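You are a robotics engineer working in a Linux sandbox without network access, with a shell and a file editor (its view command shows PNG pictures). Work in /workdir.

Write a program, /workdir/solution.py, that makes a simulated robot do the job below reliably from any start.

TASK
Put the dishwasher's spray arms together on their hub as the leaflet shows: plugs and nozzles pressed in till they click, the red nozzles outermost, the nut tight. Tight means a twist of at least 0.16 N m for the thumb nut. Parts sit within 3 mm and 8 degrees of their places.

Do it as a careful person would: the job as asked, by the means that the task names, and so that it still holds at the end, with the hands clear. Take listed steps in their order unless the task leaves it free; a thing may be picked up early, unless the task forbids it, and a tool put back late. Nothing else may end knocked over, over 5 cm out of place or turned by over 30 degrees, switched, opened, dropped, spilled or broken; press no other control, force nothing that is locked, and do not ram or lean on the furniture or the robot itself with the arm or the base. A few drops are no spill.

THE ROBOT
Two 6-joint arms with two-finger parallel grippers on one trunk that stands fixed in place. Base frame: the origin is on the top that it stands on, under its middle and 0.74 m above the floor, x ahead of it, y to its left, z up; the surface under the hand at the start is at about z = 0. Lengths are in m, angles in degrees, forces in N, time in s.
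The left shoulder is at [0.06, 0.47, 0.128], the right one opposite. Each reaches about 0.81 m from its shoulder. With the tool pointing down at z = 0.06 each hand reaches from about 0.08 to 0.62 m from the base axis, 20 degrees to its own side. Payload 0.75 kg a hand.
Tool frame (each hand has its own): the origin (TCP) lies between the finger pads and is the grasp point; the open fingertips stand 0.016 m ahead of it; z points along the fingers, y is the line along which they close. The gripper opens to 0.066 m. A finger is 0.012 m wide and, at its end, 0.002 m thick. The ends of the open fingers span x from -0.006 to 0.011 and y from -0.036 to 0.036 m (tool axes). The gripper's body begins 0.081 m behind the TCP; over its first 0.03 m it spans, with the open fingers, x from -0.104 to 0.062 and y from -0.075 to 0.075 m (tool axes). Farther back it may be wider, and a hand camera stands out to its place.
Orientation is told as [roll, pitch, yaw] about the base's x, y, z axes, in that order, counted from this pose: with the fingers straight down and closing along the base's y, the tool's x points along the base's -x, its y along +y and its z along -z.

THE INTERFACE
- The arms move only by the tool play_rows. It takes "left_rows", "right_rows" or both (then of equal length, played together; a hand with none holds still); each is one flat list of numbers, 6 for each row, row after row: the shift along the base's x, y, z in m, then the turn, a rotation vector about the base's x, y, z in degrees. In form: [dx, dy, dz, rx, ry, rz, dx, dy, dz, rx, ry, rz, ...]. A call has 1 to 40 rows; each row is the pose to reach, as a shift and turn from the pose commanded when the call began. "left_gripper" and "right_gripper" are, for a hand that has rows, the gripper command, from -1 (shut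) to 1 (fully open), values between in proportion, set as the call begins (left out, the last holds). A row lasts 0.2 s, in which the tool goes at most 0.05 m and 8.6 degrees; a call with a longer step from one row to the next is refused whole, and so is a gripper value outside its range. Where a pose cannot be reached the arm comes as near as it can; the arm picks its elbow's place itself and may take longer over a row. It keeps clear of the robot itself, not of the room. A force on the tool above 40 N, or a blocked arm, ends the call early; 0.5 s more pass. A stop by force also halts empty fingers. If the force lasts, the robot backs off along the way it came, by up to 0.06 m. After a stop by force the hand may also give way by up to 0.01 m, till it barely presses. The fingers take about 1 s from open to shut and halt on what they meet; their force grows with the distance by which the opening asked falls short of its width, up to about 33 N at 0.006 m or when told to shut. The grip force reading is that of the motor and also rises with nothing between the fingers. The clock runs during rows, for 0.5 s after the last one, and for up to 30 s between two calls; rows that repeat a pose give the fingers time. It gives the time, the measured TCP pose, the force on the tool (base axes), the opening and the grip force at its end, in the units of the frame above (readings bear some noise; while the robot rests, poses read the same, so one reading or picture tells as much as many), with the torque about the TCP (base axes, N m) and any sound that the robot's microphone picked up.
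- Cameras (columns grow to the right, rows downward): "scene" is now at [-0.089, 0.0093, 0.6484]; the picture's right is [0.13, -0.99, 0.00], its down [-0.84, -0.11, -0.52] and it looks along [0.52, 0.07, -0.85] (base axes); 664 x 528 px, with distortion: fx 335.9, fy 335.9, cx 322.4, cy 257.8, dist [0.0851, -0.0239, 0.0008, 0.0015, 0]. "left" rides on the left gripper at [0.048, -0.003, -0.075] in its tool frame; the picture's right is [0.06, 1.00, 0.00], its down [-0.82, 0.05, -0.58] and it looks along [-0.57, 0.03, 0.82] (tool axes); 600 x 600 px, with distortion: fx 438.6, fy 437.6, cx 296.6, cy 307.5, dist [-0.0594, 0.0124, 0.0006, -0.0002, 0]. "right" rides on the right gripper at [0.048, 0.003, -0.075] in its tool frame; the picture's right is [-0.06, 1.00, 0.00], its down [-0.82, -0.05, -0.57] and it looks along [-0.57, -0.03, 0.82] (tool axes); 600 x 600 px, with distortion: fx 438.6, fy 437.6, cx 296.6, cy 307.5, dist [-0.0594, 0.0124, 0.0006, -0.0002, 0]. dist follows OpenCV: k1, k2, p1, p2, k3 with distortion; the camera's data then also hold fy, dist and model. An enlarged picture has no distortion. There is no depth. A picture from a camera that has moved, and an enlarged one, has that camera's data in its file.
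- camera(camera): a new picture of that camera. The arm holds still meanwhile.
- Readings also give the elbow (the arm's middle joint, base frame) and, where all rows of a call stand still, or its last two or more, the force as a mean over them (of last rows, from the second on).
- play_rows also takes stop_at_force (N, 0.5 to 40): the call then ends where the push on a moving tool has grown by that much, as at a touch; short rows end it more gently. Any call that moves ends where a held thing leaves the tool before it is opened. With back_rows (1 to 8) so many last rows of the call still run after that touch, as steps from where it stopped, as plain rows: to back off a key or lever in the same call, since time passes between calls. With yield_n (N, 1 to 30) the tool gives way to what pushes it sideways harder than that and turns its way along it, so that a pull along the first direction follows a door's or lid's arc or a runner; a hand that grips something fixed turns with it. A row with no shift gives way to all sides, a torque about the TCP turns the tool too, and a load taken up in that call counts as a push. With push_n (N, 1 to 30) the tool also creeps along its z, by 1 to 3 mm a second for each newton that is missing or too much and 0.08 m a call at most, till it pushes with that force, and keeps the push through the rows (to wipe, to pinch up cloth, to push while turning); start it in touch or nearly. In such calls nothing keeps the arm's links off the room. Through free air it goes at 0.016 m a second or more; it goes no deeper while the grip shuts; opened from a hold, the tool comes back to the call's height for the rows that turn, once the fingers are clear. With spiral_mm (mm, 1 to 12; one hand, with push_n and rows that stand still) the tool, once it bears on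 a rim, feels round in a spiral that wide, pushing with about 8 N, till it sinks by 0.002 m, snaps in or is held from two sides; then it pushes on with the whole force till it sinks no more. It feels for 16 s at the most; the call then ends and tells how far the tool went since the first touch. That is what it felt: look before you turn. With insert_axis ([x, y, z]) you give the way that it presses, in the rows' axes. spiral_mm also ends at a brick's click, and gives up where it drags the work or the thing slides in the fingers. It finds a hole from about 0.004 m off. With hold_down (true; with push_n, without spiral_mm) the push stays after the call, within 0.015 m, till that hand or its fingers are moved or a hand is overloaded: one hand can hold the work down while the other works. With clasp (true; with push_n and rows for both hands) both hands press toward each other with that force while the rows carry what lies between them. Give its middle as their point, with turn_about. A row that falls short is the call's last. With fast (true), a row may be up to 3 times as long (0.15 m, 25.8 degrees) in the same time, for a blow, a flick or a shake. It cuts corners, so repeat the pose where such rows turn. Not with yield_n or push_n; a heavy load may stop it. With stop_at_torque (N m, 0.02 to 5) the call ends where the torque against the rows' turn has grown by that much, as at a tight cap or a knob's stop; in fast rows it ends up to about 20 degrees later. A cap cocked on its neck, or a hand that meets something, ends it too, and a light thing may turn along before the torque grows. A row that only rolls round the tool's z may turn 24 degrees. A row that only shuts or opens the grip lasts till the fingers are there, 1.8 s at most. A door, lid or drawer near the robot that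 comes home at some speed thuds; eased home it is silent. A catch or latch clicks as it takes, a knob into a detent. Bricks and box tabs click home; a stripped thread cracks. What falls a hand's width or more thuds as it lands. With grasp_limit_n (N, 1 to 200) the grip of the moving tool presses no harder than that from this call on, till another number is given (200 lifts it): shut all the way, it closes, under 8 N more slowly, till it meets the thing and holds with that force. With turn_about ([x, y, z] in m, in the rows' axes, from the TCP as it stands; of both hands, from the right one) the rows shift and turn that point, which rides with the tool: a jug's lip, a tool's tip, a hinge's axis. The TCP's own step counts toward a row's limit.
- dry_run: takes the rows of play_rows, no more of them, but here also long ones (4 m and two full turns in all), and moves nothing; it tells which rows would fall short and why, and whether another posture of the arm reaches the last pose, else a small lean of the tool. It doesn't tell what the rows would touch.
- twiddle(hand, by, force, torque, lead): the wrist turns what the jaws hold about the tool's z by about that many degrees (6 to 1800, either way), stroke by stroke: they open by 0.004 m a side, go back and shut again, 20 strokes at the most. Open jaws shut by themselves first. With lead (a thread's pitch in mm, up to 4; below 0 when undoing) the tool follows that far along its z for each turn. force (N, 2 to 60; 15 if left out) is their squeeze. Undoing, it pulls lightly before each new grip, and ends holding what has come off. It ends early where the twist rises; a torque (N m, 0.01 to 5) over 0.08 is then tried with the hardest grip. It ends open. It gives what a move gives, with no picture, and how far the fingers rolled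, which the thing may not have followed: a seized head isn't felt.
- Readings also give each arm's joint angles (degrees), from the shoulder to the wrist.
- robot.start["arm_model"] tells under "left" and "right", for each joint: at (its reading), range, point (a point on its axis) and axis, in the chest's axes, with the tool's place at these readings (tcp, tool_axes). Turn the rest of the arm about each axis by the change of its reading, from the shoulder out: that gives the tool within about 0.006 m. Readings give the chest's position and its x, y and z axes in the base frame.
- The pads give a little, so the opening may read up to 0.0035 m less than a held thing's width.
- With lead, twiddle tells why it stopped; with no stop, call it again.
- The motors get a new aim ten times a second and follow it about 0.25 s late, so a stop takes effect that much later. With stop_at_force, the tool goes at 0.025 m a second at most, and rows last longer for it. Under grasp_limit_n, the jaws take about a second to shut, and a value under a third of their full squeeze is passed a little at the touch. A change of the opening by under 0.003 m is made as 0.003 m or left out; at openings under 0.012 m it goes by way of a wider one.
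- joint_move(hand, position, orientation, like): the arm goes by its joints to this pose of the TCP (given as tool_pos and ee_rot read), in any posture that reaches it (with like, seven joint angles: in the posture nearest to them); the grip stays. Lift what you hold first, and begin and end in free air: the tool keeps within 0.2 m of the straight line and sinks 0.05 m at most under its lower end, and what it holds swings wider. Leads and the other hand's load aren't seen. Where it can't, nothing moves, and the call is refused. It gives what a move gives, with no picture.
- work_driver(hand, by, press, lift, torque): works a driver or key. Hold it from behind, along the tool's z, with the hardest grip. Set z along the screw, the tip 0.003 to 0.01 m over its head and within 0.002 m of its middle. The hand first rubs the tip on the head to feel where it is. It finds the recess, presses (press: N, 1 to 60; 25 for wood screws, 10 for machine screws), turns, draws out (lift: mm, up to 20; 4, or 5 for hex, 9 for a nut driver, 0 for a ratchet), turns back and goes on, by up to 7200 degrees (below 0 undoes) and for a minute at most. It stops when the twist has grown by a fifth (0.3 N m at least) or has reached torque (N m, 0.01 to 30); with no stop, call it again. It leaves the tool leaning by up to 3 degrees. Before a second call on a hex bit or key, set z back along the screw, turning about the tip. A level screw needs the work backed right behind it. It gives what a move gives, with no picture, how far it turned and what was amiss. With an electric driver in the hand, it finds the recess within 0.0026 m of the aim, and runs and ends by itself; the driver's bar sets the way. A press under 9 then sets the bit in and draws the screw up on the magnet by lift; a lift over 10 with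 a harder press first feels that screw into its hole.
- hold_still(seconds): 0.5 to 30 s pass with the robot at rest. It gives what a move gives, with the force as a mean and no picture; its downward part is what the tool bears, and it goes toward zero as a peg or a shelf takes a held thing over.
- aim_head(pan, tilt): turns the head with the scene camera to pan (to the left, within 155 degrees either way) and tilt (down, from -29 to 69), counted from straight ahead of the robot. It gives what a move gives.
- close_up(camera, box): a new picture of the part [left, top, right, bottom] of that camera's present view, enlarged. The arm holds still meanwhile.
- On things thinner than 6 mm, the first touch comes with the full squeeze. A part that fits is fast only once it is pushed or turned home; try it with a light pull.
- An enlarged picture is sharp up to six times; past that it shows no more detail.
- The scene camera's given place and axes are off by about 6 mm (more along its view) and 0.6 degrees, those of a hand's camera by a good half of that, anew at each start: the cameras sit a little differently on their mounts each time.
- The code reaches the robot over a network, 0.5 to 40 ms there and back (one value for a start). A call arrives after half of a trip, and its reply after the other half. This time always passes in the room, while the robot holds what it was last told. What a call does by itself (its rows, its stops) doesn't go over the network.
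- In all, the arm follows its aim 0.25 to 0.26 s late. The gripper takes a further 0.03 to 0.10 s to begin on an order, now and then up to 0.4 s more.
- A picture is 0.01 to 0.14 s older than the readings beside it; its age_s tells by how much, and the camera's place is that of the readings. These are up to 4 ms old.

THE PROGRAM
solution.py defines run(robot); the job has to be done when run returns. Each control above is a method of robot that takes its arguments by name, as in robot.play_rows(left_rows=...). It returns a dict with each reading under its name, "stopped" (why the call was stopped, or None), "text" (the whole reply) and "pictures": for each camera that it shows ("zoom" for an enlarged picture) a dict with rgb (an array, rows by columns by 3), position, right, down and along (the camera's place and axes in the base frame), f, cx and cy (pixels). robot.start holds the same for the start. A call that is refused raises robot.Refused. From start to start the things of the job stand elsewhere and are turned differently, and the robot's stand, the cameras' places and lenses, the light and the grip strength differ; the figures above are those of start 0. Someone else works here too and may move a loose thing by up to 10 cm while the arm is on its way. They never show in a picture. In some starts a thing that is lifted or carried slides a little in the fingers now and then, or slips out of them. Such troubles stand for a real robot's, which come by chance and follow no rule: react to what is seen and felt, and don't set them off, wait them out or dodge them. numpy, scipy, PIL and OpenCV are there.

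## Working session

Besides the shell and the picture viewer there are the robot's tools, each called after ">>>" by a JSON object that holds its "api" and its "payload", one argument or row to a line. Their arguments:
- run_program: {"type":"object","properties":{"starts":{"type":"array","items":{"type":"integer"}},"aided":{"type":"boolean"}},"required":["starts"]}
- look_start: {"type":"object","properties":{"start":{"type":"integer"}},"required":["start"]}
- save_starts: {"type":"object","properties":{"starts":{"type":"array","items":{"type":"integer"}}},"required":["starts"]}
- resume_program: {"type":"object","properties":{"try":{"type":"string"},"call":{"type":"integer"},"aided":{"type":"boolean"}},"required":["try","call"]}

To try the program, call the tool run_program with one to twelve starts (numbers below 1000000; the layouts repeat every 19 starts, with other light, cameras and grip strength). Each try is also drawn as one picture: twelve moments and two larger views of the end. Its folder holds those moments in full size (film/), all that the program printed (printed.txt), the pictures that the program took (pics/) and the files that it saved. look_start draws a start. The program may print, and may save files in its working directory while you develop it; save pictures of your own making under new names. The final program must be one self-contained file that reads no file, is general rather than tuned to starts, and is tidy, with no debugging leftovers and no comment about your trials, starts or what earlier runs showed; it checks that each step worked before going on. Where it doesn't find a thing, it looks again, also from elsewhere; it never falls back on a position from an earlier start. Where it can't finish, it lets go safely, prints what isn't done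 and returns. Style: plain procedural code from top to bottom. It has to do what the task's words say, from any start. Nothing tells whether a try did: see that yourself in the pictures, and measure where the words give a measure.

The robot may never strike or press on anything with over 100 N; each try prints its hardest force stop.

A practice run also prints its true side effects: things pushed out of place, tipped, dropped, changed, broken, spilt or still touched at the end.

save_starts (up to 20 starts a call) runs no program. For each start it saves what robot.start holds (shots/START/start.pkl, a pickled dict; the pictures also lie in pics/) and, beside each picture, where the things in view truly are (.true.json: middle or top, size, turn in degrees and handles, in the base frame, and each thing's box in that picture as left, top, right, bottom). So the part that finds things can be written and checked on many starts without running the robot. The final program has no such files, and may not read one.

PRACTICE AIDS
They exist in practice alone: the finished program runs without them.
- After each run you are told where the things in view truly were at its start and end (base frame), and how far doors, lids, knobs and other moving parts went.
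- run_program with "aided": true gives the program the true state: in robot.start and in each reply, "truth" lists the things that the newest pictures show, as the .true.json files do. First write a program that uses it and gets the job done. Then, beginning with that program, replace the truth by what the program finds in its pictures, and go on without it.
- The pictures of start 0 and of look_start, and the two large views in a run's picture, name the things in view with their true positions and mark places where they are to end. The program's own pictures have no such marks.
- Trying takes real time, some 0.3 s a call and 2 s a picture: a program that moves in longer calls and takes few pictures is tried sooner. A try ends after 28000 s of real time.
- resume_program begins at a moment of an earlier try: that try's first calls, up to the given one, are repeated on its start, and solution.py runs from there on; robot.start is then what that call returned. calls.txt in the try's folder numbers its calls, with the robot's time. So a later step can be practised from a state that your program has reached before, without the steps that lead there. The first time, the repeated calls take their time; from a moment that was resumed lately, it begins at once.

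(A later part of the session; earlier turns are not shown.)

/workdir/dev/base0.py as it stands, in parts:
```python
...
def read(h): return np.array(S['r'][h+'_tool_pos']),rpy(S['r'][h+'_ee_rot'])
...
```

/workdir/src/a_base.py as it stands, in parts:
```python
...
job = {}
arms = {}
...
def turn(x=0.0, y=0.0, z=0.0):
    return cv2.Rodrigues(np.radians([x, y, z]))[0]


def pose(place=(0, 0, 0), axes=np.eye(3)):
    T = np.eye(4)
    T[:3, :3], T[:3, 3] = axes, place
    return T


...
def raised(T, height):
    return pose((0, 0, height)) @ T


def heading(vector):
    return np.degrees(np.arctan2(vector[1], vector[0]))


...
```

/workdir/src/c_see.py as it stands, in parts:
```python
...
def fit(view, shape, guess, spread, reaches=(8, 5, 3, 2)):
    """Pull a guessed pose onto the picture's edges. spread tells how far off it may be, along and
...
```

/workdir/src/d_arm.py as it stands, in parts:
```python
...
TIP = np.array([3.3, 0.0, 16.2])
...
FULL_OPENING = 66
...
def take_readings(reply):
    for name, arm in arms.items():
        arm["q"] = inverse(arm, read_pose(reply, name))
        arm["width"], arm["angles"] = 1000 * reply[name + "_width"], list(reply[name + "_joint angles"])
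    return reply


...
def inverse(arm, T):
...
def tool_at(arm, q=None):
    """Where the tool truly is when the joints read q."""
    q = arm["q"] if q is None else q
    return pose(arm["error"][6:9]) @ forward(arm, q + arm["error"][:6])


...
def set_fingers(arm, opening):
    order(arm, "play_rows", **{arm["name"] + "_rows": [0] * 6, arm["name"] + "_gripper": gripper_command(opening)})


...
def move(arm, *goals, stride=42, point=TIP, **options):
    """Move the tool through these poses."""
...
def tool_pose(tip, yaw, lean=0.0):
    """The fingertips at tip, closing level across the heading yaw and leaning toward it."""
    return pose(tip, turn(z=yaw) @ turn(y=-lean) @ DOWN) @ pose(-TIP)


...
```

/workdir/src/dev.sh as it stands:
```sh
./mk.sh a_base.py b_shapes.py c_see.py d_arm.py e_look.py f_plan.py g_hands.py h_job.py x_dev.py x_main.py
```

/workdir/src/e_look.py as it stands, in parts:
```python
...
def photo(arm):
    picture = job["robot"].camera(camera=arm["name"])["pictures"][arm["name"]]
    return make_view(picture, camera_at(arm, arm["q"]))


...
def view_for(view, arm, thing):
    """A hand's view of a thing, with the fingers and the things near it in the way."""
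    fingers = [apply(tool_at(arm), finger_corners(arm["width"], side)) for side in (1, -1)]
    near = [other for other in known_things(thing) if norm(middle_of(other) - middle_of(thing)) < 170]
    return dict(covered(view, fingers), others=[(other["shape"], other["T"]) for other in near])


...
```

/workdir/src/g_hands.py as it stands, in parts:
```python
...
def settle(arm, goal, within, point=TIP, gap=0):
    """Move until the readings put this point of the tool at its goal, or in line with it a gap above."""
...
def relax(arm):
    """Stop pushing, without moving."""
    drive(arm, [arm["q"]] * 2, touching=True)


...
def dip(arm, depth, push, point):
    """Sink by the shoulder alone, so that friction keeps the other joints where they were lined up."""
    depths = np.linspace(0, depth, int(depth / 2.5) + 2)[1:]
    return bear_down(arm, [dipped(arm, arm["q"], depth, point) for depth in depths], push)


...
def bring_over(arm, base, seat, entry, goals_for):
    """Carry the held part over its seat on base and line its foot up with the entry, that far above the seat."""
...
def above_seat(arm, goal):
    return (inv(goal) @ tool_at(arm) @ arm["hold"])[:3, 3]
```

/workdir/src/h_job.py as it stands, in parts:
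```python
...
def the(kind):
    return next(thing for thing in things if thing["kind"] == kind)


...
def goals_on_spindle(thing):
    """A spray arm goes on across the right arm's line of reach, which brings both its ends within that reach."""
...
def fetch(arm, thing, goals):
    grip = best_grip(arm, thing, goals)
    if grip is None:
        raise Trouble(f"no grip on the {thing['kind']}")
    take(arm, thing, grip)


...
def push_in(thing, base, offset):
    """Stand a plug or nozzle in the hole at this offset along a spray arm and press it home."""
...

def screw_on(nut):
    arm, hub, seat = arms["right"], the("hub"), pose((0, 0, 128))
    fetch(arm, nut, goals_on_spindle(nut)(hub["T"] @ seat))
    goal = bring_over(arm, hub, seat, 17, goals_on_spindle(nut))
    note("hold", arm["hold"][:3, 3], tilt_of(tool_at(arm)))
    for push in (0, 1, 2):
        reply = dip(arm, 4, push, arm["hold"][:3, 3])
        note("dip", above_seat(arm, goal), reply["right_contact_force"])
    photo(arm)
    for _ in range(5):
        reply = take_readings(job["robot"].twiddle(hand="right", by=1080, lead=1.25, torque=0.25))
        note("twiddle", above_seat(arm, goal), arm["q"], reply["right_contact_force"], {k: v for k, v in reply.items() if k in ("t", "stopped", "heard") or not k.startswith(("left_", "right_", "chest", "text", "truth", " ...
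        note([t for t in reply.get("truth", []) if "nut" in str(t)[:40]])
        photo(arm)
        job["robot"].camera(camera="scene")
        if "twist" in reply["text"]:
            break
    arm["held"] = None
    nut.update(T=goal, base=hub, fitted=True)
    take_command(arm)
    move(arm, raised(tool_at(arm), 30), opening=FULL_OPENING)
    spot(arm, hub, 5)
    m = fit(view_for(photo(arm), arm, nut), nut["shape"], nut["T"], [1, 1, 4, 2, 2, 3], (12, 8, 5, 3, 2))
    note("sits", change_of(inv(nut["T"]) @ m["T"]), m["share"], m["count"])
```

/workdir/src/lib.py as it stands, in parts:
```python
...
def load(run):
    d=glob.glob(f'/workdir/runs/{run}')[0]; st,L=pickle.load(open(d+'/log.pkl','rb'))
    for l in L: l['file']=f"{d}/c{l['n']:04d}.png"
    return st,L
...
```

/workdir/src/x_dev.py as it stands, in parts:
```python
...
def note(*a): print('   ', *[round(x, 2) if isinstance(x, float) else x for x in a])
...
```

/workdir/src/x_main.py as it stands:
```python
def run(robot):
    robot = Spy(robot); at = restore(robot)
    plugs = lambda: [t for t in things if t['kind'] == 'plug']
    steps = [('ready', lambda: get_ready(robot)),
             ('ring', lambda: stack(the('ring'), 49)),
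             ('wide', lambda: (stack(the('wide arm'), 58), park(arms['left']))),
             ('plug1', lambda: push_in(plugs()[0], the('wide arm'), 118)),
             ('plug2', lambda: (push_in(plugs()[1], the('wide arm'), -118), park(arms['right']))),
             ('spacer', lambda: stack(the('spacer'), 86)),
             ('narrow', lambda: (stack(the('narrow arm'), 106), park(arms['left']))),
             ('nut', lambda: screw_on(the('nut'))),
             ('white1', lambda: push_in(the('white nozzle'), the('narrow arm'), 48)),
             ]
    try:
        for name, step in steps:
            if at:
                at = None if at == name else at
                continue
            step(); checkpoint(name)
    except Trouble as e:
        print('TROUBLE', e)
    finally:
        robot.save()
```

View /tmp/a.png

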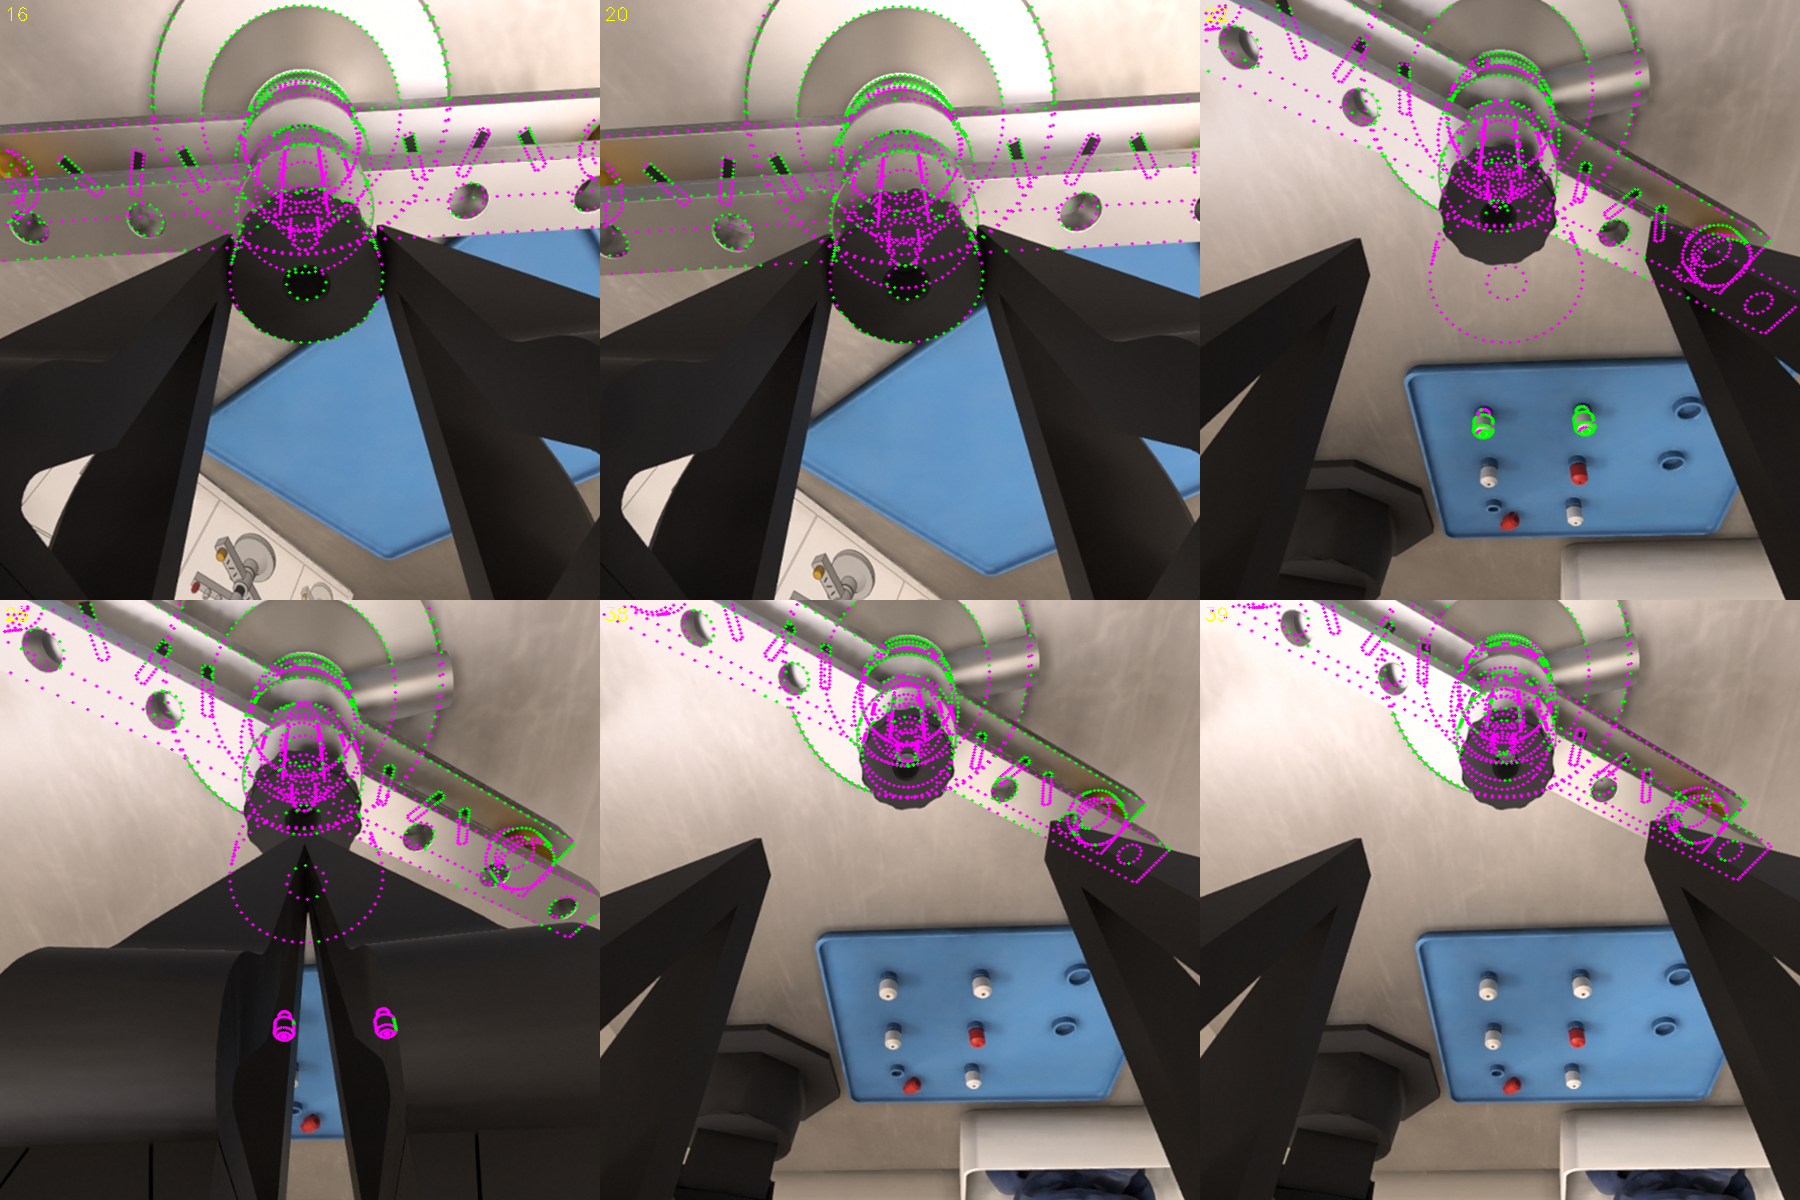

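```bash
cd /workdir/src; python3 - <<'E'
s=open('h_job.py').read()
s=s[:s.index('def screw_on')]+'''def screw_on(nut):
    arm, hub, seat = arms["right"], the("hub"), pose((0, 0, 128))
    fetch(arm, nut, goals_on_spindle(nut)(hub["T"] @ seat))
    goal = bring_over(arm, hub, seat, 17, goals_on_spindle(nut))
    for push in (0, 1, 2):
        reply = dip(arm, 4, push, arm["hold"][:3, 3])
        note("dip", above_seat(arm, goal), reply["right_contact_force"])
    photo(arm)


def roll(arm, to, **options):
    """Turn the wrist alone until its command stands at this angle."""
    angle = inverse(arm, arm["aim"])[5] - to
    turns = np.linspace(0, angle, int(abs(angle) / 23.5) + 2)[1:]
    rows = [np.r_[0, 0, 0, part * arm["aim"][:3, 2]] for part in turns]
    reply = take_readings(job["robot"].play_rows(**{arm["name"] + "_rows": np.ravel(rows).tolist()}, **options))
    arm["aim"] = arm["aim"] @ pose(axes=turn(z=angle))
    return reply


def turn_nut(nut):
    arm, hub, seat = arms["right"], the("hub"), pose((0, 0, 128))
    goal = hub["T"] @ seat
    def tell(tag, reply):
        note(tag, above_seat(arm, goal), "lag", arm["q"][5] - inverse(arm, arm["aim"])[5], "F", reply["right_contact_force"], "M", reply["right_wrist_torque"], "w", arm["width"], reply["t"], reply.get("heard"))
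    for stroke in range(12):
        for to in ((-80, -160) if stroke == 0 else (80, 0, -80, -160)):
            reply = roll(arm, to)
            tell(to, reply)
            lag = arm["q"][5] - to
            if lag > 1.5: break
        photo(arm)
        note([(t["name"], t["centre"], t["yaw"], t["tilt"]) for t in job["robot"].truth if t["name"] in ("thumb nut", "spray arm hub", "narrow rinse arm")])
        if lag > 1.5: break
        set_fingers(arm, 44)
        if stroke: dip(arm, 1.1, 0, np.zeros(3))
        tell("back", roll(arm, 160))
        set_fingers(arm, 0)
    photo(arm)
'''
open('h_job.py','w').write(s)
s=open('x_main.py').read()
s=s.replace("""('white1', lambda: push_in(the('white nozzle'), the('narrow arm'), 48)),""","""('turn', lambda: turn_nut(the('nut'))),""")
open('x_main.py','w').write(s)
E
sh dev.sh
```

```text
(no output)
```

>>> {"api": "resume_program", "payload": {
  "try": "018_start8",
  "call": 268,
  "aided": true
}}

```text
start 8: the program ran to its end; ended at 504 s after 57 calls; force stops 0; side effects: sa rinse is still touched; sa nut is still touched; picture: runs/020_start8/film.png
truly, at the start (base frame, m): spray arm hub middle [0.389, -0.119, 0.073], turned -83.0 degrees; bearing ring middle [0.262, 0.138, 0.01], turned -82.0 degrees; wide wash arm middle [0.308, 0.309, 0.019], turned 8.0 degrees; spacer bush middle [0.447, 0.143, 0.015], turned 73.0 degrees; narrow rinse arm middle [0.32, 0.225, 0.016], turned 8.0 degrees; flush plug middle [0.43, -0.301, 0.017], turned -91.0 degrees; flush plug middle [0.428, -0.381, 0.017], turned -91.0 degrees; white nozzle middle [0.245, -0.297, 0.018], turned -91.0 degrees; white nozzle middle [0.243, -0.377, 0.018], turned -91.0 degrees; white nozzle middle [0.331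, -0.459, 0.018], turned -91.0 degrees; white nozzle middle [0.335, -0.299, 0.018], turned -91.0 degrees; red nozzle middle [0.256, -0.485, 0.014], turned -132.0 degrees; red nozzle middle [0.333, -0.379, 0.018], turned -91.0 degrees; thumb nut middle [0.426, -0.461, 0.015], turned -91.0 degrees; nozzle tray middle [0.343, -0.384, 0.007], turned -91.0 degrees; spray arm tray middle [0.318, 0.235, 0.006], turned -82.0 degrees
truly, at the end (base frame, m): spray arm hub middle [0.278, -0.029, 0.073], turned -85.0 degrees; bearing ring middle [0.278, -0.029, 0.055], turned -26.0 degrees; wide wash arm middle [0.278, -0.029, 0.073], turned 145.0 degrees; spacer bush middle [0.278, -0.03, 0.097], turned 37.0 degrees; narrow rinse arm middle [0.278, -0.03, 0.118], turned -125.0 degrees; flush plug middle [0.181, 0.038, 0.083], turned -20.0 degrees; flush plug middle [0.375, -0.096, 0.082], turned -78.0 degrees; white nozzle middle [0.245, -0.297, 0.018], turned -91.0 degrees; white nozzle middle [0.243, -0.377, 0.018], turned -91.0 degrees; white nozzle middle [0.331, -0.459, 0.018], turned -91.0 degrees; white nozzle middle [0.335, -0.299, 0.018], turned -91.0 degrees; red nozzle middle [0.256, -0.485, 0.014], turned -54.0 degrees; red nozzle middle [0.333, -0.379, 0.018], turned -91.0 degrees; thumb nut middle [0.278, -0.029, 0.144], turned -62.0 degrees; spray arm tray middle [0.318, 0.235, 0.006], turned -82.0 degrees; nozzle tray middle [0.343, -0.384, 0.007], turned -91.0 degrees
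.74]
    dip [-0.25  0.07 18.46] [-2.5, -2.9, 0.2]
    dip [-0.04 -0.21 12.59] [2.6, 3.4, 2.3]
    dip [-0.53  0.02 10.6 ] [-4.4, -7.1, 4.6]
== nut: call 295 t 465.3
    -80 [-0.07 -0.22  9.8 ] lag 0.8 F [-4.0, -8.9, 2.3] M [0.55, -0.1, 0.01] w 33.0 466.7 None
    -160 [-0.13 -0.5   9.28] lag 0.85 F [0.0, -1.2, 8.0] M [0.0, 0.15, 0.03] w 32.8 468.0 None
    [('spray arm hub', [0.28, -0.031, 0.073], -82.0, 0), ('narrow rinse arm', [0.279, -0.031, 0.118], -31.0, 0), ('thumb nut', [0.28, -0.031, 0.148], 168.0, 0)]
    back [ 1.47 -0.03  4.79] lag -0.52 F [2.4, 3.3, 0.5] M [-0.11, 0.12, 0.03] w 43.7 472.3 None
    80 [ 1.11 -1.71  4.22] lag 0.87 F [-0.2, -0.7, 1.3] M [0.54, -0.32, 0.06] w 32.0 474.7 None
    0 [-1.49 -2.25  4.15] lag 0.77 F [-5.9, -9.0, -0.8] M [0.18, 0.26, 0.05] w 32.0 476.0 None
    -80 [-2.44  0.42  4.3 ] lag 0.65 F [-1.0, -0.5, 0.4] M [0.29, 0.11, 0.06] w 32.0 477.3 None
    -160 [-0.08  1.65  4.08] lag 0.61 F [-3.5, -8.3, 0.7] M [0.32, 0.07, 0.02] w 32.0 478.6 None
    [('spray arm hub', [0.28, -0.031, 0.073], -82.0, 0), ('narrow rinse arm', [0.279, -0.031, 0.118], -31.0, 0), ('thumb nut', [0.28, -0.031, 0.147], -148.0, 0)]
    back [1.5  1.87 1.6 ] lag -0.46 F [1.3, 4.0, 2.4] M [-0.19, 0.09, 0.01] w 43.9 484.4 None
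    80 [ 2.06 -2.46  1.26] lag 0.72 F [-3.5, -6.5, -0.1] M [0.41, -0.16, 0.03] w 32.2 486.6 None
    0 [-2.09 -3.25  1.28] lag 0.8 F [-3.6, -8.1, 1.7] M [0.16, 0.45, 0.05] w 32.2 488.1 None
    -80 [-3.16  0.37  1.35] lag 0.64 F [-3.1, -2.6, 1.2] M [0.14, 0.11, 0.06] w 32.0 489.4 None
    -160 [-0.12  2.04  0.79] lag 0.95 F [1.2, 1.2, -0.2] M [-0.06, 0.47, 0.04] w 32.0 490.7 None
    [('spray arm hub', [0.28, -0.031, 0.073], -82.0, 0), ('narrow rinse arm', [0.279, -0.031, 0.118], -31.0, 0), ('thumb nut', [0.28, -0.031, 0.145], -110.0, 0)]
    back [ 1.63  2.12 -1.99] lag -0.22 F [-1.7, -3.0, 0.0] M [0.07, -0.03, -0.03] w 43.9 496.8 None
    80 [ 2.45 -2.01 -2.85] lag 0.92 F [-6.2, -12.6, 0.5] M [0.72, -0.15, 0.07] w 31.5 499.4 None
    0 [ 0.46 -2.92 -3.82] lag 0.95 F [-2.6, -9.4, 0.2] M [0.25, 0.76, 0.06] w 31.2 500.8 None
    -80 [-6.07  3.73 -4.16] lag 1.36 F [-5.3, -7.0, -0.3] M [0.43, 0.08, 0.13] w 30.9 502.1 None
    -160 [-2.32  5.57 -4.82] lag 1.83 F [2.2, 4.6, -1.2] M [0.27, 0.62, 0.22] w 30.9 503.5 None
    [('spray arm hub', [0.278, -0.029, 0.073], -85.0, 0), ('narrow rinse arm', [0.278, -0.03, 0.118], -125.0, 2), ('thumb nut', [0.278, -0.029, 0.144], -62.0, 0)]
== turn: call 325 t 503.5
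calls 57 sim 503.5 real 141
```

```bash
cd /workdir; cat runs/020_start8/printed.txt | cut -c1-230 | tail -n +14
```

```text
    lined up 2.1 1.58 q [-63.05  28.14  60.3   -1.82  92.84  -0.74]
    settle 4 0.39 0.24
    hold [ 0.2  -0.03 -0.33  0.05  0.51  0.  ] 0.67 44 (-4, 0, -4, 0, -12, 0)
    spot hub [ 0.03 -0.01  0.23] [ 0.16 -0.12  0.  ] 0.99 125
    lined up 0.34 0.34 q [-63.03  27.12  62.21  -1.7   90.45  -0.74]
    dip [-0.25  0.07 18.46] [-2.5, -2.9, 0.2]
    dip [-0.04 -0.21 12.59] [2.6, 3.4, 2.3]
    dip [-0.53  0.02 10.6 ] [-4.4, -7.1, 4.6]
== nut: call 295 t 465.3
    -80 [-0.07 -0.22  9.8 ] lag 0.8 F [-4.0, -8.9, 2.3] M [0.55, -0.1, 0.01] w 33.0 466.7 None
    -160 [-0.13 -0.5   9.28] lag 0.85 F [0.0, -1.2, 8.0] M [0.0, 0.15, 0.03] w 32.8 468.0 None
    [('spray arm hub', [0.28, -0.031, 0.073], -82.0, 0), ('narrow rinse arm', [0.279, -0.031, 0.118], -31.0, 0), ('thumb nut', [0.28, -0.031, 0.148], 168.0, 0)]
    back [ 1.47 -0.03  4.79] lag -0.52 F [2.4, 3.3, 0.5] M [-0.11, 0.12, 0.03] w 43.7 472.3 None
    80 [ 1.11 -1.71  4.22] lag 0.87 F [-0.2, -0.7, 1.3] M [0.54, -0.32, 0.06] w 32.0 474.7 None
    0 [-1.49 -2.25  4.15] lag 0.77 F [-5.9, -9.0, -0.8] M [0.18, 0.26, 0.05] w 32.0 476.0 None
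    -80 [-2.44  0.42  4.3 ] lag 0.65 F [-1.0, -0.5, 0.4] M [0.29, 0.11, 0.06] w 32.0 477.3 None
    -160 [-0.08  1.65  4.08] lag 0.61 F [-3.5, -8.3, 0.7] M [0.32, 0.07, 0.02] w 32.0 478.6 None
    [('spray arm hub', [0.28, -0.031, 0.073], -82.0, 0), ('narrow rinse arm', [0.279, -0.031, 0.118], -31.0, 0), ('thumb nut', [0.28, -0.031, 0.147], -148.0, 0)]
    back [1.5  1.87 1.6 ] lag -0.46 F [1.3, 4.0, 2.4] M [-0.19, 0.09, 0.01] w 43.9 484.4 None
    80 [ 2.06 -2.46  1.26] lag 0.72 F [-3.5, -6.5, -0.1] M [0.41, -0.16, 0.03] w 32.2 486.6 None
    0 [-2.09 -3.25  1.28] lag 0.8 F [-3.6, -8.1, 1.7] M [0.16, 0.45, 0.05] w 32.2 488.1 None
    -80 [-3.16  0.37  1.35] lag 0.64 F [-3.1, -2.6, 1.2] M [0.14, 0.11, 0.06] w 32.0 489.4 None
    -160 [-0.12  2.04  0.79] lag 0.95 F [1.2, 1.2, -0.2] M [-0.06, 0.47, 0.04] w 32.0 490.7 None
    [('spray arm hub', [0.28, -0.031, 0.073], -82.0, 0), ('narrow rinse arm', [0.279, -0.031, 0.118], -31.0, 0), ('thumb nut', [0.28, -0.031, 0.145], -110.0, 0)]
    back [ 1.63  2.12 -1.99] lag -0.22 F [-1.7, -3.0, 0.0] M [0.07, -0.03, -0.03] w 43.9 496.8 None
    80 [ 2.45 -2.01 -2.85] lag 0.92 F [-6.2, -12.6, 0.5] M [0.72, -0.15, 0.07] w 31.5 499.4 None
    0 [ 0.46 -2.92 -3.82] lag 0.95 F [-2.6, -9.4, 0.2] M [0.25, 0.76, 0.06] w 31.2 500.8 None
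    -80 [-6.07  3.73 -4.16] lag 1.36 F [-5.3, -7.0, -0.3] M [0.43, 0.08, 0.13] w 30.9 502.1 None
    -160 [-2.32  5.57 -4.82] lag 1.83 F [2.2, 4.6, -1.2] M [0.27, 0.62, 0.22] w 30.9 503.5 None
    [('spray arm hub', [0.278, -0.029, 0.073], -85.0, 0), ('narrow rinse arm', [0.278, -0.03, 0.118], -125.0, 2), ('thumb nut', [0.278, -0.029, 0.144], -62.0, 0)]
== turn: call 325 t 503.5
calls 57 sim 503.5 real 141
```

```bash
cd /workdir/src; python3 - <<'E'
s=open('h_job.py').read()
s=s[:s.index('def turn_nut')]+'''def turn_nut(nut):
    arm, hub, seat = arms["right"], the("hub"), pose((0, 0, 128))
    goal = hub["T"] @ seat
    def tell(tag, reply):
        note(tag, above_seat(arm, goal), "lag", arm["q"][5] - inverse(arm, arm["aim"])[5], "F", reply["right_contact_force"], "M", reply["right_wrist_torque"], "w", arm["width"], reply["t"], reply.get("heard"))
    def truth():
        photo(arm)
        note([(t["name"], t["centre"], t["yaw"], t["tilt"]) for t in job["robot"].truth if t["name"] in ("thumb nut", "spray arm hub", "narrow rinse arm")])
    tell("first", roll(arm, -160))
    relax(arm)
    nut["T"], arm["held"] = tool_at(arm) @ arm["hold"], None
    over = 0
    for stroke in range(12):
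        set_fingers(arm, 46)
        tell("back", roll(arm, 160))
        m = fit(view_for(photo(arm), arm, nut), nut["shape"], nut["T"], [1, 1, 2, .3, .3, 3], (12, 8, 5, 3, 2))
        note("nut", (inv(goal) @ m["T"])[:3, 3], m["share"], m["count"])
        left = (inv(goal) @ m["T"])[2, 3]
        nut["T"] = raised(goal, left)
        grip = tool_pose([0, 0, 0], heading(-tool_at(arm)[:3, 0]))
        grip[:3, 3] = nut["T"][:3, 3] + [0, 0, 7 + TIP[2]]
        settle(arm, grip, 0.5, np.zeros(3))
        set_fingers(arm, 0)
        for to in np.linspace(160, -160, 3 if left > 3.5 else 17)[1:]:
            reply = roll(arm, to)
            tell(to, reply)
            if reply["right_wrist_torque"][2] > 0.13:
                over += 1
                truth()
            if over > 4: break
        truth()
        nut["T"] = raised(nut["T"], -1.3)
        if over > 4: break
    set_fingers(arm, 46)
    move(arm, raised(tool_at(arm), 30), opening=FULL_OPENING)
'''
open('h_job.py','w').write(s)
E
sh dev.sh
```

```text
(no output)
```

>>> {"api": "resume_program", "payload": {
  "try": "020_start8",
  "call": 295,
  "aided": true
}}

```text
start 8: the program ran to its end; ended at 591 s after 90 calls; force stops 0; side effects: sa nut is still touched; picture: runs/021_start8/film.png
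truly, at the start (base frame, m): spray arm hub middle [0.389, -0.119, 0.073], turned -83.0 degrees; bearing ring middle [0.262, 0.138, 0.01], turned -82.0 degrees; wide wash arm middle [0.308, 0.309, 0.019], turned 8.0 degrees; spacer bush middle [0.447, 0.143, 0.015], turned 73.0 degrees; narrow rinse arm middle [0.32, 0.225, 0.016], turned 8.0 degrees; flush plug middle [0.43, -0.301, 0.017], turned -91.0 degrees; flush plug middle [0.428, -0.381, 0.017], turned -91.0 degrees; white nozzle middle [0.245, -0.297, 0.018], turned -91.0 degrees; white nozzle middle [0.243, -0.377, 0.018], turned -91.0 degrees; white nozzle middle [0.331, -0.459, 0.018], turned -91.0 degrees; white nozzle middle [0.335, -0.299, 0.018], turned -91.0 degrees; red nozzle middle [0.256, -0.485, 0.014], turned -132.0 degrees; red nozzle middle [0.333, -0.379, 0.018], turned -91.0 degrees; thumb nut middle [0.426, -0.461, 0.015], turned -91.0 degrees; nozzle tray middle [0.343, -0.384, 0.007], turned -91.0 degrees; spray arm tray middle [0.318, 0.235, 0.006], turned -82.0 degrees
truly, at the end (base frame, m): spray arm hub middle [0.257, 0.002, 0.073], turned -118.0 degrees; bearing ring middle [0.257, 0.002, 0.055], turned -60.0 degrees; wide wash arm middle [0.257, 0.002, 0.073], turned 110.0 degrees; spacer bush middle [0.257, 0.002, 0.097], turned 18.0 degrees; narrow rinse arm middle [0.257, 0.002, 0.118], turned -73.0 degrees; flush plug middle [0.216, 0.113, 0.082], turned -55.0 degrees; flush plug middle [0.297, -0.109, 0.082], turned -113.0 degrees; white nozzle middle [0.245, -0.297, 0.018], turned -91.0 degrees; white nozzle middle [0.243, -0.377, 0.018], turned -91.0 degrees; white nozzle middle [0.331, -0.459, 0.018], turned -91.0 degrees; white nozzle middle [0.335, -0.299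, 0.018], turned -91.0 degrees; red nozzle middle [0.256, -0.485, 0.014], turned -54.0 degrees; red nozzle middle [0.333, -0.379, 0.018], turned -91.0 degrees; thumb nut middle [0.257, 0.002, 0.141], turned -69.0 degrees; spray arm tray middle [0.318, 0.235, 0.006], turned -82.0 degrees; nozzle tray middle [0.343, -0.384, 0.007], turned -91.0 degrees
073], -82.0, 0), ('narrow rinse arm', [0.279, -0.031, 0.118], -31.0, 0), ('thumb nut', [0.28, -0.031, 0.144], -69.0, 0)]
    back [-0.5  -0.27  9.03] lag -0.12 F [2.3, 5.7, 0.7] M [-0.17, -0.02, 0.02] w 45.8 529.3 None
    nut [-0.05  0.11  7.03] 0.71 68
    settle 4 0.27 0.27
    0.0 [-0.49 -0.57  8.14] lag 0.73 F [1.1, 1.9, 0.4] M [-0.01, -0.1, 0.03] w 32.0 539.9 None
    -160.0 [0.42 0.32 7.75] lag 0.73 F [-4.6, -9.2, -2.4] M [0.29, -0.41, 0.04] w 32.0 541.8 None
    [('spray arm hub', [0.28, -0.031, 0.073], -82.0, 0), ('narrow rinse arm', [0.279, -0.031, 0.118], -31.0, 0), ('thumb nut', [0.28, -0.031, 0.143], -27.0, 0)]
    back [0.44 0.86 7.34] lag -0.38 F [0.9, 2.4, -1.1] M [0.08, -0.15, 0.0] w 46.0 546.1 None
    nut [0.56 0.18 6.31] 0.65 62
    settle 0 0.35 0.92
    0.0 [-0.47 -0.42  7.95] lag 0.98 F [-1.3, -2.7, -0.7] M [0.09, -0.15, 0.05] w 32.5 550.5 None
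    -160.0 [0.12 0.24 7.36] lag 0.76 F [1.0, 1.2, -0.1] M [-0.15, -0.18, 0.05] w 32.5 552.5 None
    [('spray arm hub', [0.28, -0.031, 0.073], -82.0, 0), ('narrow rinse arm', [0.279, -0.031, 0.118], -31.0, 0), ('thumb nut', [0.28, -0.031, 0.142], 14.0, 0)]
    back [0.03 0.57 8.25] lag -0.34 F [-1.7, -1.8, -1.8] M [0.14, -0.1, -0.02] w 45.5 556.8 None
    nut [0.26 0.02 4.64] 0.68 65
    settle 6 0.34 -0.52
    0.0 [-0.38 -0.11  4.85] lag 0.58 F [-0.1, -1.1, 0.6] M [0.01, -0.23, 0.04] w 32.8 570.5 None
    -160.0 [0.01 0.24 4.36] lag 0.67 F [1.8, 2.5, -0.2] M [-0.14, -0.19, 0.05] w 32.8 572.5 None
    [('spray arm hub', [0.28, -0.031, 0.073], -82.0, 0), ('narrow rinse arm', [0.279, -0.031, 0.118], -31.0, 0), ('thumb nut', [0.28, -0.031, 0.141], 55.0, 0)]
    back [0.12 0.68 7.15] lag -0.23 F [2.0, 3.6, 1.3] M [-0.22, 0.07, 0.0] w 45.8 576.8 None
    nut [-0.15  0.18  3.69] 0.68 66
    settle 0 0.27 -0.17
    0.0 [-12.66  -1.     4.59] lag 0.67 F [-7.7, -7.8, 3.3] M [0.04, -0.09, 0.07] w 25.5 581.4 None
  [83] STOP stopped in row 3 (right hand): the held thing left the tool; the commanded pose is now the measured one
    -160.0 [-27.99   6.24   8.25] lag 94.57 F [-1.4, -2.3, -0.5] M [0.11, -0.02, -0.04] w 0.0 583.0 None
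    [('spray arm hub', [0.271, -0.014, 0.073], -100.0, 0), ('narrow rinse arm', [0.272, -0.014, 0.118], -52.0, 0), ('thumb nut', [0.271, -0.014, 0.141], -51.0, 0)]
    back [ 3.73 -1.55 10.02] lag 13.52 F [13.6, 7.0, 6.1] M [-0.01, 0.02, -0.25] w 45.0 587.1 None
    nut [ 0.54 -0.61  3.6 ] 0.2 19
TROUBLE the right arm did not get to where it was sent
calls 90 sim 591.3 real 202
```

```bash
cd /workdir; cat runs/021_start8/printed.txt | cut -c1-190 | sed 's/spray arm //; s/narrow rinse arm/narrow/'
```

```text
restored /workdir/runs/020_start8/cp_nut.pkl
    first [-0.14 -0.26  9.37] lag 0.85 F [-1.3, -2.4, 8.7] M [-0.06, 0.2, 0.02] w 32.8 467.3 None
    back [ 0.21 -0.48  9.67] lag -0.34 F [0.9, 1.3, -1.3] M [0.01, -0.11, -0.02] w 45.8 472.4 None
    nut [-0.14 -0.23  9.87] 0.57 55
    settle 9 0.44 -0.47
    0.0 [-0.46 -0.22 10.34] lag 0.85 F [0.6, -0.5, 0.5] M [0.01, -0.18, 0.02] w 32.0 490.8 None
    -160.0 [0.   0.35 9.84] lag 0.67 F [-1.1, -1.0, 0.0] M [0.28, -0.34, 0.01] w 32.0 492.7 None
    [('hub', [0.28, -0.031, 0.073], -82.0, 0), ('narrow', [0.279, -0.031, 0.118], -31.0, 0), ('thumb nut', [0.28, -0.031, 0.147], -149.0, 0)]
    back [ 0.17 -0.86  9.75] lag -0.25 F [1.0, 2.0, 0.0] M [-0.13, -0.06, 0.0] w 46.0 497.0 None
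    nut [0.5  0.45 9.82] 0.64 61
    settle 2 0.56 -0.73
    0.0 [-0.33 -0.49 10.03] lag 0.88 F [-1.5, -5.0, -1.0] M [0.24, -0.21, 0.04] w 32.2 504.4 None
    -160.0 [-0.03  0.15  9.84] lag 0.72 F [-2.0, -3.7, -1.0] M [0.17, -0.29, 0.05] w 32.0 506.4 None
    [('hub', [0.28, -0.031, 0.073], -82.0, 0), ('narrow', [0.279, -0.031, 0.118], -31.0, 0), ('thumb nut', [0.28, -0.031, 0.145], -110.0, 0)]
    back [ 0.24 -0.38 10.33] lag -0.19 F [0.7, 2.3, 0.7] M [-0.15, -0.01, 0.01] w 46.0 510.9 None
    nut [0.39 0.08 8.35] 0.62 60
    settle 5 0.51 0.24
    0.0 [-0.49 -0.41  9.53] lag 0.91 F [-2.7, -4.8, -2.8] M [0.34, -0.23, 0.03] w 32.8 523.0 None
    -160.0 [-0.1   0.72  9.04] lag 0.69 F [3.9, 8.0, 2.3] M [-0.17, -0.27, 0.1] w 32.8 525.0 None
    [('hub', [0.28, -0.031, 0.073], -82.0, 0), ('narrow', [0.279, -0.031, 0.118], -31.0, 0), ('thumb nut', [0.28, -0.031, 0.144], -69.0, 0)]
    back [-0.5  -0.27  9.03] lag -0.12 F [2.3, 5.7, 0.7] M [-0.17, -0.02, 0.02] w 45.8 529.3 None
    nut [-0.05  0.11  7.03] 0.71 68
    settle 4 0.27 0.27
    0.0 [-0.49 -0.57  8.14] lag 0.73 F [1.1, 1.9, 0.4] M [-0.01, -0.1, 0.03] w 32.0 539.9 None
    -160.0 [0.42 0.32 7.75] lag 0.73 F [-4.6, -9.2, -2.4] M [0.29, -0.41, 0.04] w 32.0 541.8 None
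    [('hub', [0.28, -0.031, 0.073], -82.0, 0), ('narrow', [0.279, -0.031, 0.118], -31.0, 0), ('thumb nut', [0.28, -0.031, 0.143], -27.0, 0)]
    back [0.44 0.86 7.34] lag -0.38 F [0.9, 2.4, -1.1] M [0.08, -0.15, 0.0] w 46.0 546.1 None
    nut [0.56 0.18 6.31] 0.65 62
    settle 0 0.35 0.92
    0.0 [-0.47 -0.42  7.95] lag 0.98 F [-1.3, -2.7, -0.7] M [0.09, -0.15, 0.05] w 32.5 550.5 None
    -160.0 [0.12 0.24 7.36] lag 0.76 F [1.0, 1.2, -0.1] M [-0.15, -0.18, 0.05] w 32.5 552.5 None
    [('hub', [0.28, -0.031, 0.073], -82.0, 0), ('narrow', [0.279, -0.031, 0.118], -31.0, 0), ('thumb nut', [0.28, -0.031, 0.142], 14.0, 0)]
    back [0.03 0.57 8.25] lag -0.34 F [-1.7, -1.8, -1.8] M [0.14, -0.1, -0.02] w 45.5 556.8 None
    nut [0.26 0.02 4.64] 0.68 65
    settle 6 0.34 -0.52
    0.0 [-0.38 -0.11  4.85] lag 0.58 F [-0.1, -1.1, 0.6] M [0.01, -0.23, 0.04] w 32.8 570.5 None
    -160.0 [0.01 0.24 4.36] lag 0.67 F [1.8, 2.5, -0.2] M [-0.14, -0.19, 0.05] w 32.8 572.5 None
    [('hub', [0.28, -0.031, 0.073], -82.0, 0), ('narrow', [0.279, -0.031, 0.118], -31.0, 0), ('thumb nut', [0.28, -0.031, 0.141], 55.0, 0)]
    back [0.12 0.68 7.15] lag -0.23 F [2.0, 3.6, 1.3] M [-0.22, 0.07, 0.0] w 45.8 576.8 None
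    nut [-0.15  0.18  3.69] 0.68 66
    settle 0 0.27 -0.17
    0.0 [-12.66  -1.     4.59] lag 0.67 F [-7.7, -7.8, 3.3] M [0.04, -0.09, 0.07] w 25.5 581.4 None
  [83] STOP stopped in row 3 (right hand): the held thing left the tool; the commanded pose is now the measured one
    -160.0 [-27.99   6.24   8.25] lag 94.57 F [-1.4, -2.3, -0.5] M [0.11, -0.02, -0.04] w 0.0 583.0 None
    [('hub', [0.271, -0.014, 0.073], -100.0, 0), ('narrow', [0.272, -0.014, 0.118], -52.0, 0), ('thumb nut', [0.271, -0.014, 0.141], -51.0, 0)]
    back [ 3.73 -1.55 10.02] lag 13.52 F [13.6, 7.0, 6.1] M [-0.01, 0.02, -0.25] w 45.0 587.1 None
    nut [ 0.54 -0.61  3.6 ] 0.2 19
TROUBLE the right arm did not get to where it was sent
calls 90 sim 591.3 real 202
```

```bash
cd /workdir/src; cat > mkcp.py <<'E'
"""mkcp.py run n name: a checkpoint from the state at picture n; resume at the printed call"""
import sys,pickle
run,n,name=sys.argv[1],int(sys.argv[2]),sys.argv[3]
st,L=pickle.load(open(f'/workdir/runs/{run}/log.pkl','rb'))
l=[l for l in L if l['n']>=n and l['state']][0]; p=[x for x in L if x['n']<l['n'] and 'left_tool_pos' in x['reply']][-1]
A,T,J=pickle.loads(l['state']); J['t']=p['reply']['t']; J['n']=p['n']+J.get('n0',0)
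pickle.dump((A,T,J),open(f'/workdir/runs/{run}/cp_{name}.pkl','wb')); print('picture',l['n'],'resume at',J['n'],'t',J['t'])
E
python3 mkcp.py 021_start8 78 turn
python3 - <<'E'
s=open('h_job.py').read()
s+='''

def last_turn(nut):
    arm, hub, seat = arms["right"], the("hub"), pose((0, 0, 131))
    goal = hub["T"] @ seat
    def tell(tag, reply):
        note(tag, above_seat(arm, goal), "lag", arm["q"][5] - inverse(arm, arm["aim"])[5], "F", reply["right_contact_force"], "M", reply["right_wrist_torque"], "w", arm["width"], reply["t"], reply.get("heard"))
    def truth():
        photo(arm)
        note([(t["centre"], t["yaw"]) for t in job["robot"].truth if t["name"] in ("thumb nut", "spray arm hub", "narrow rinse arm")])
    grip = tool_pose([0, 0, 0], heading(-tool_at(arm)[:3, 0]))
    grip[:3, 3] = goal[:3, 3] + [0, 0, 4 + TIP[2]]
    settle(arm, grip, 0.5, np.zeros(3))
    set_fingers(arm, 0)
    to, over = 160, 0
    while to > -100 and over < 9:
        to -= 10 if to > 100 else 3
        reply = roll(arm, to)
        tell(to, reply)
        if reply["right_wrist_torque"][2] > 0.1 or over:
            over += 1
            truth()
    set_fingers(arm, 46)
    move(arm, raised(tool_at(arm), 30), opening=FULL_OPENING)
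'''
open('h_job.py','w').write(s)
s=open('x_main.py').read()
s=s.replace("""('turn', lambda: turn_nut(the('nut'))),""","""('turn', lambda: turn_nut(the('nut'))),
             ('last', lambda: last_turn(the('nut'))),""")
open('x_main.py','w').write(s)
E
sh dev.sh; sed -n '370,378p' ../runs/021_start8/calls.txt
```

```text
picture 79 resume at 373 t 576.8
370 572.5 s play_rows
371 572.5 s camera
372 573.5 s play_rows
373 576.8 s play_rows
374 576.8 s camera
375 578.4 s play_rows
376 579.5 s play_rows
377 581.4 s play_rows
378 583.0 s play_rows
```

>>> {"api": "resume_program", "payload": {
  "try": "021_start8",
  "call": 373,
  "aided": true
}}

```text
start 8: the program ran to its end; ended at 597 s after 31 calls; force stops 0; side effects: none; picture: runs/022_start8/film.png
truly, at the start (base frame, m): spray arm hub middle [0.389, -0.119, 0.073], turned -83.0 degrees; bearing ring middle [0.262, 0.138, 0.01], turned -82.0 degrees; wide wash arm middle [0.308, 0.309, 0.019], turned 8.0 degrees; spacer bush middle [0.447, 0.143, 0.015], turned 73.0 degrees; narrow rinse arm middle [0.32, 0.225, 0.016], turned 8.0 degrees; flush plug middle [0.43, -0.301, 0.017], turned -91.0 degrees; flush plug middle [0.428, -0.381, 0.017], turned -91.0 degrees; white nozzle middle [0.245, -0.297, 0.018], turned -91.0 degrees; white nozzle middle [0.243, -0.377, 0.018], turned -91.0 degrees; white nozzle middle [0.331, -0.459, 0.018], turned -91.0 degrees; white nozzle middle [0.335, -0.299, 0.018], turned -91.0 degrees; red nozzle middle [0.256, -0.485, 0.014], turned -132.0 degrees; red nozzle middle [0.333, -0.379, 0.018], turned -91.0 degrees; thumb nut middle [0.426, -0.461, 0.015], turned -91.0 degrees; nozzle tray middle [0.343, -0.384, 0.007], turned -91.0 degrees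; spray arm tray middle [0.318, 0.235, 0.006], turned -82.0 degrees
truly, at the end (base frame, m): spray arm hub middle [0.28, -0.031, 0.073], turned -82.0 degrees; wide wash arm middle [0.279, -0.031, 0.073], turned 148.0 degrees; spacer bush middle [0.28, -0.032, 0.097], turned 56.0 degrees; narrow rinse arm middle [0.279, -0.031, 0.118], turned -31.0 degrees; flush plug middle [0.179, 0.031, 0.082], turned -17.0 degrees; white nozzle middle [0.245, -0.297, 0.018], turned -91.0 degrees; white nozzle middle [0.243, -0.377, 0.018], turned -91.0 degrees; white nozzle middle [0.331, -0.459, 0.018], turned -91.0 degrees; white nozzle middle [0.335, -0.299, 0.018], turned -91.0 degrees; red nozzle middle [0.256, -0.485, 0.014], turned -54.0 degrees; red nozzle middle [0.333, -0.379, 0.018], turned -91.0 degrees; thumb nut middle [0.28, -0.031, 0.141], turned -33.0 degrees; spray arm tray middle [0.318, 0.235, 0.006], turned -82.0 degrees; spray arm leaflet middle [0.628, 0.249, 0.133], turned -92.0 degrees; nozzle tray middle [0.343, -0.384, 0.007], turned -91.0 degrees
0.17 0.42
    150 [ 0.81  0.13 -1.44] lag 0.62 F [1.9, 2.5, 0.7] M [0.0, 0.08, 0.05] w 31.7 583.3 None
    140 [ 0.83  0.02 -1.44] lag 0.61 F [-0.1, -0.9, -1.1] M [0.1, 0.03, 0.07] w 31.7 584.0 None
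    130 [ 0.84 -0.12 -1.55] lag 0.73 F [2.6, 3.7, 3.2] M [-0.07, 0.04, 0.01] w 31.7 584.8 None
    120 [ 0.85 -0.23 -1.54] lag 0.49 F [0.4, -1.8, -0.3] M [0.17, -0.15, 0.04] w 31.7 585.5 None
    110 [ 0.83 -0.43 -1.54] lag 0.49 F [0.8, 0.9, 3.1] M [-0.04, -0.03, 0.04] w 31.7 586.2 None
    100 [ 0.78 -0.57 -1.65] lag 0.83 F [3.2, 3.9, 2.8] M [-0.03, -0.03, 0.04] w 31.7 587.0 None
    97 [ 0.78 -0.61 -1.64] lag 0.81 F [0.5, -0.2, -0.4] M [-0.03, -0.09, 0.06] w 31.7 587.7 None
    94 [ 0.74 -0.64 -1.65] lag 1.13 F [1.0, 3.1, 2.2] M [-0.13, -0.03, 0.13] w 31.7 588.4 None
    [([0.28, -0.031, 0.073], -82.0), ([0.279, -0.031, 0.118], -31.0), ([0.28, -0.031, 0.141], -10.0)]
    91 [ 0.74 -0.64 -1.65] lag 1.52 F [0.4, 0.4, 0.4] M [-0.05, -0.09, 0.15] w 31.7 589.1 None
    [([0.28, -0.031, 0.073], -82.0), ([0.279, -0.031, 0.118], -31.0), ([0.28, -0.031, 0.141], -13.0)]
    88 [ 0.74 -0.67 -1.64] lag 1.31 F [1.6, 3.2, 2.3] M [-0.12, -0.02, 0.21] w 31.7 589.9 None
    [([0.28, -0.031, 0.073], -82.0), ([0.279, -0.031, 0.118], -31.0), ([0.28, -0.031, 0.141], -16.0)]
    85 [ 0.6  -0.46 -1.75] lag 1.92 F [3.7, 5.5, 3.7] M [-0.18, 0.0, 0.22] w 31.7 590.6 None
    [([0.28, -0.031, 0.073], -82.0), ([0.279, -0.031, 0.118], -31.0), ([0.28, -0.031, 0.141], -18.0)]
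    82 [ 0.49 -0.49 -1.75] lag 1.8 F [2.5, 4.6, 2.9] M [-0.13, 0.02, 0.28] w 31.7 591.4 None
    [([0.28, -0.031, 0.073], -82.0), ([0.279, -0.031, 0.118], -31.0), ([0.28, -0.031, 0.141], -22.0)]
    79 [ 0.47 -0.52 -1.74] lag 1.89 F [1.0, 0.5, 0.8] M [-0.09, -0.02, 0.29] w 31.7 592.2 None
    [([0.28, -0.031, 0.073], -82.0), ([0.279, -0.031, 0.118], -31.0), ([0.28, -0.031, 0.141], -24.0)]
    76 [ 0.47 -0.52 -1.74] lag 2.48 F [1.1, 1.1, 0.2] M [-0.07, 0.02, 0.36] w 31.7 592.9 None
    [([0.28, -0.031, 0.073], -82.0), ([0.279, -0.031, 0.118], -31.0), ([0.28, -0.031, 0.141], -27.0)]
    73 [ 0.45 -0.54 -1.74] lag 2.47 F [2.3, 3.4, 3.8] M [-0.22, 0.04, 0.34] w 31.7 593.7 None
    [([0.28, -0.031, 0.073], -82.0), ([0.279, -0.031, 0.118], -31.0), ([0.28, -0.031, 0.141], -30.0)]
    70 [ 0.43 -0.57 -1.74] lag 2.37 F [0.3, 1.9, 1.1] M [-0.04, -0.05, 0.37] w 31.7 594.5 None
    [([0.28, -0.031, 0.073], -82.0), ([0.279, -0.031, 0.118], -31.0), ([0.28, -0.031, 0.141], -33.0)]
== last: call 404 t 597.2
calls 31 sim 597.2 real 40
```

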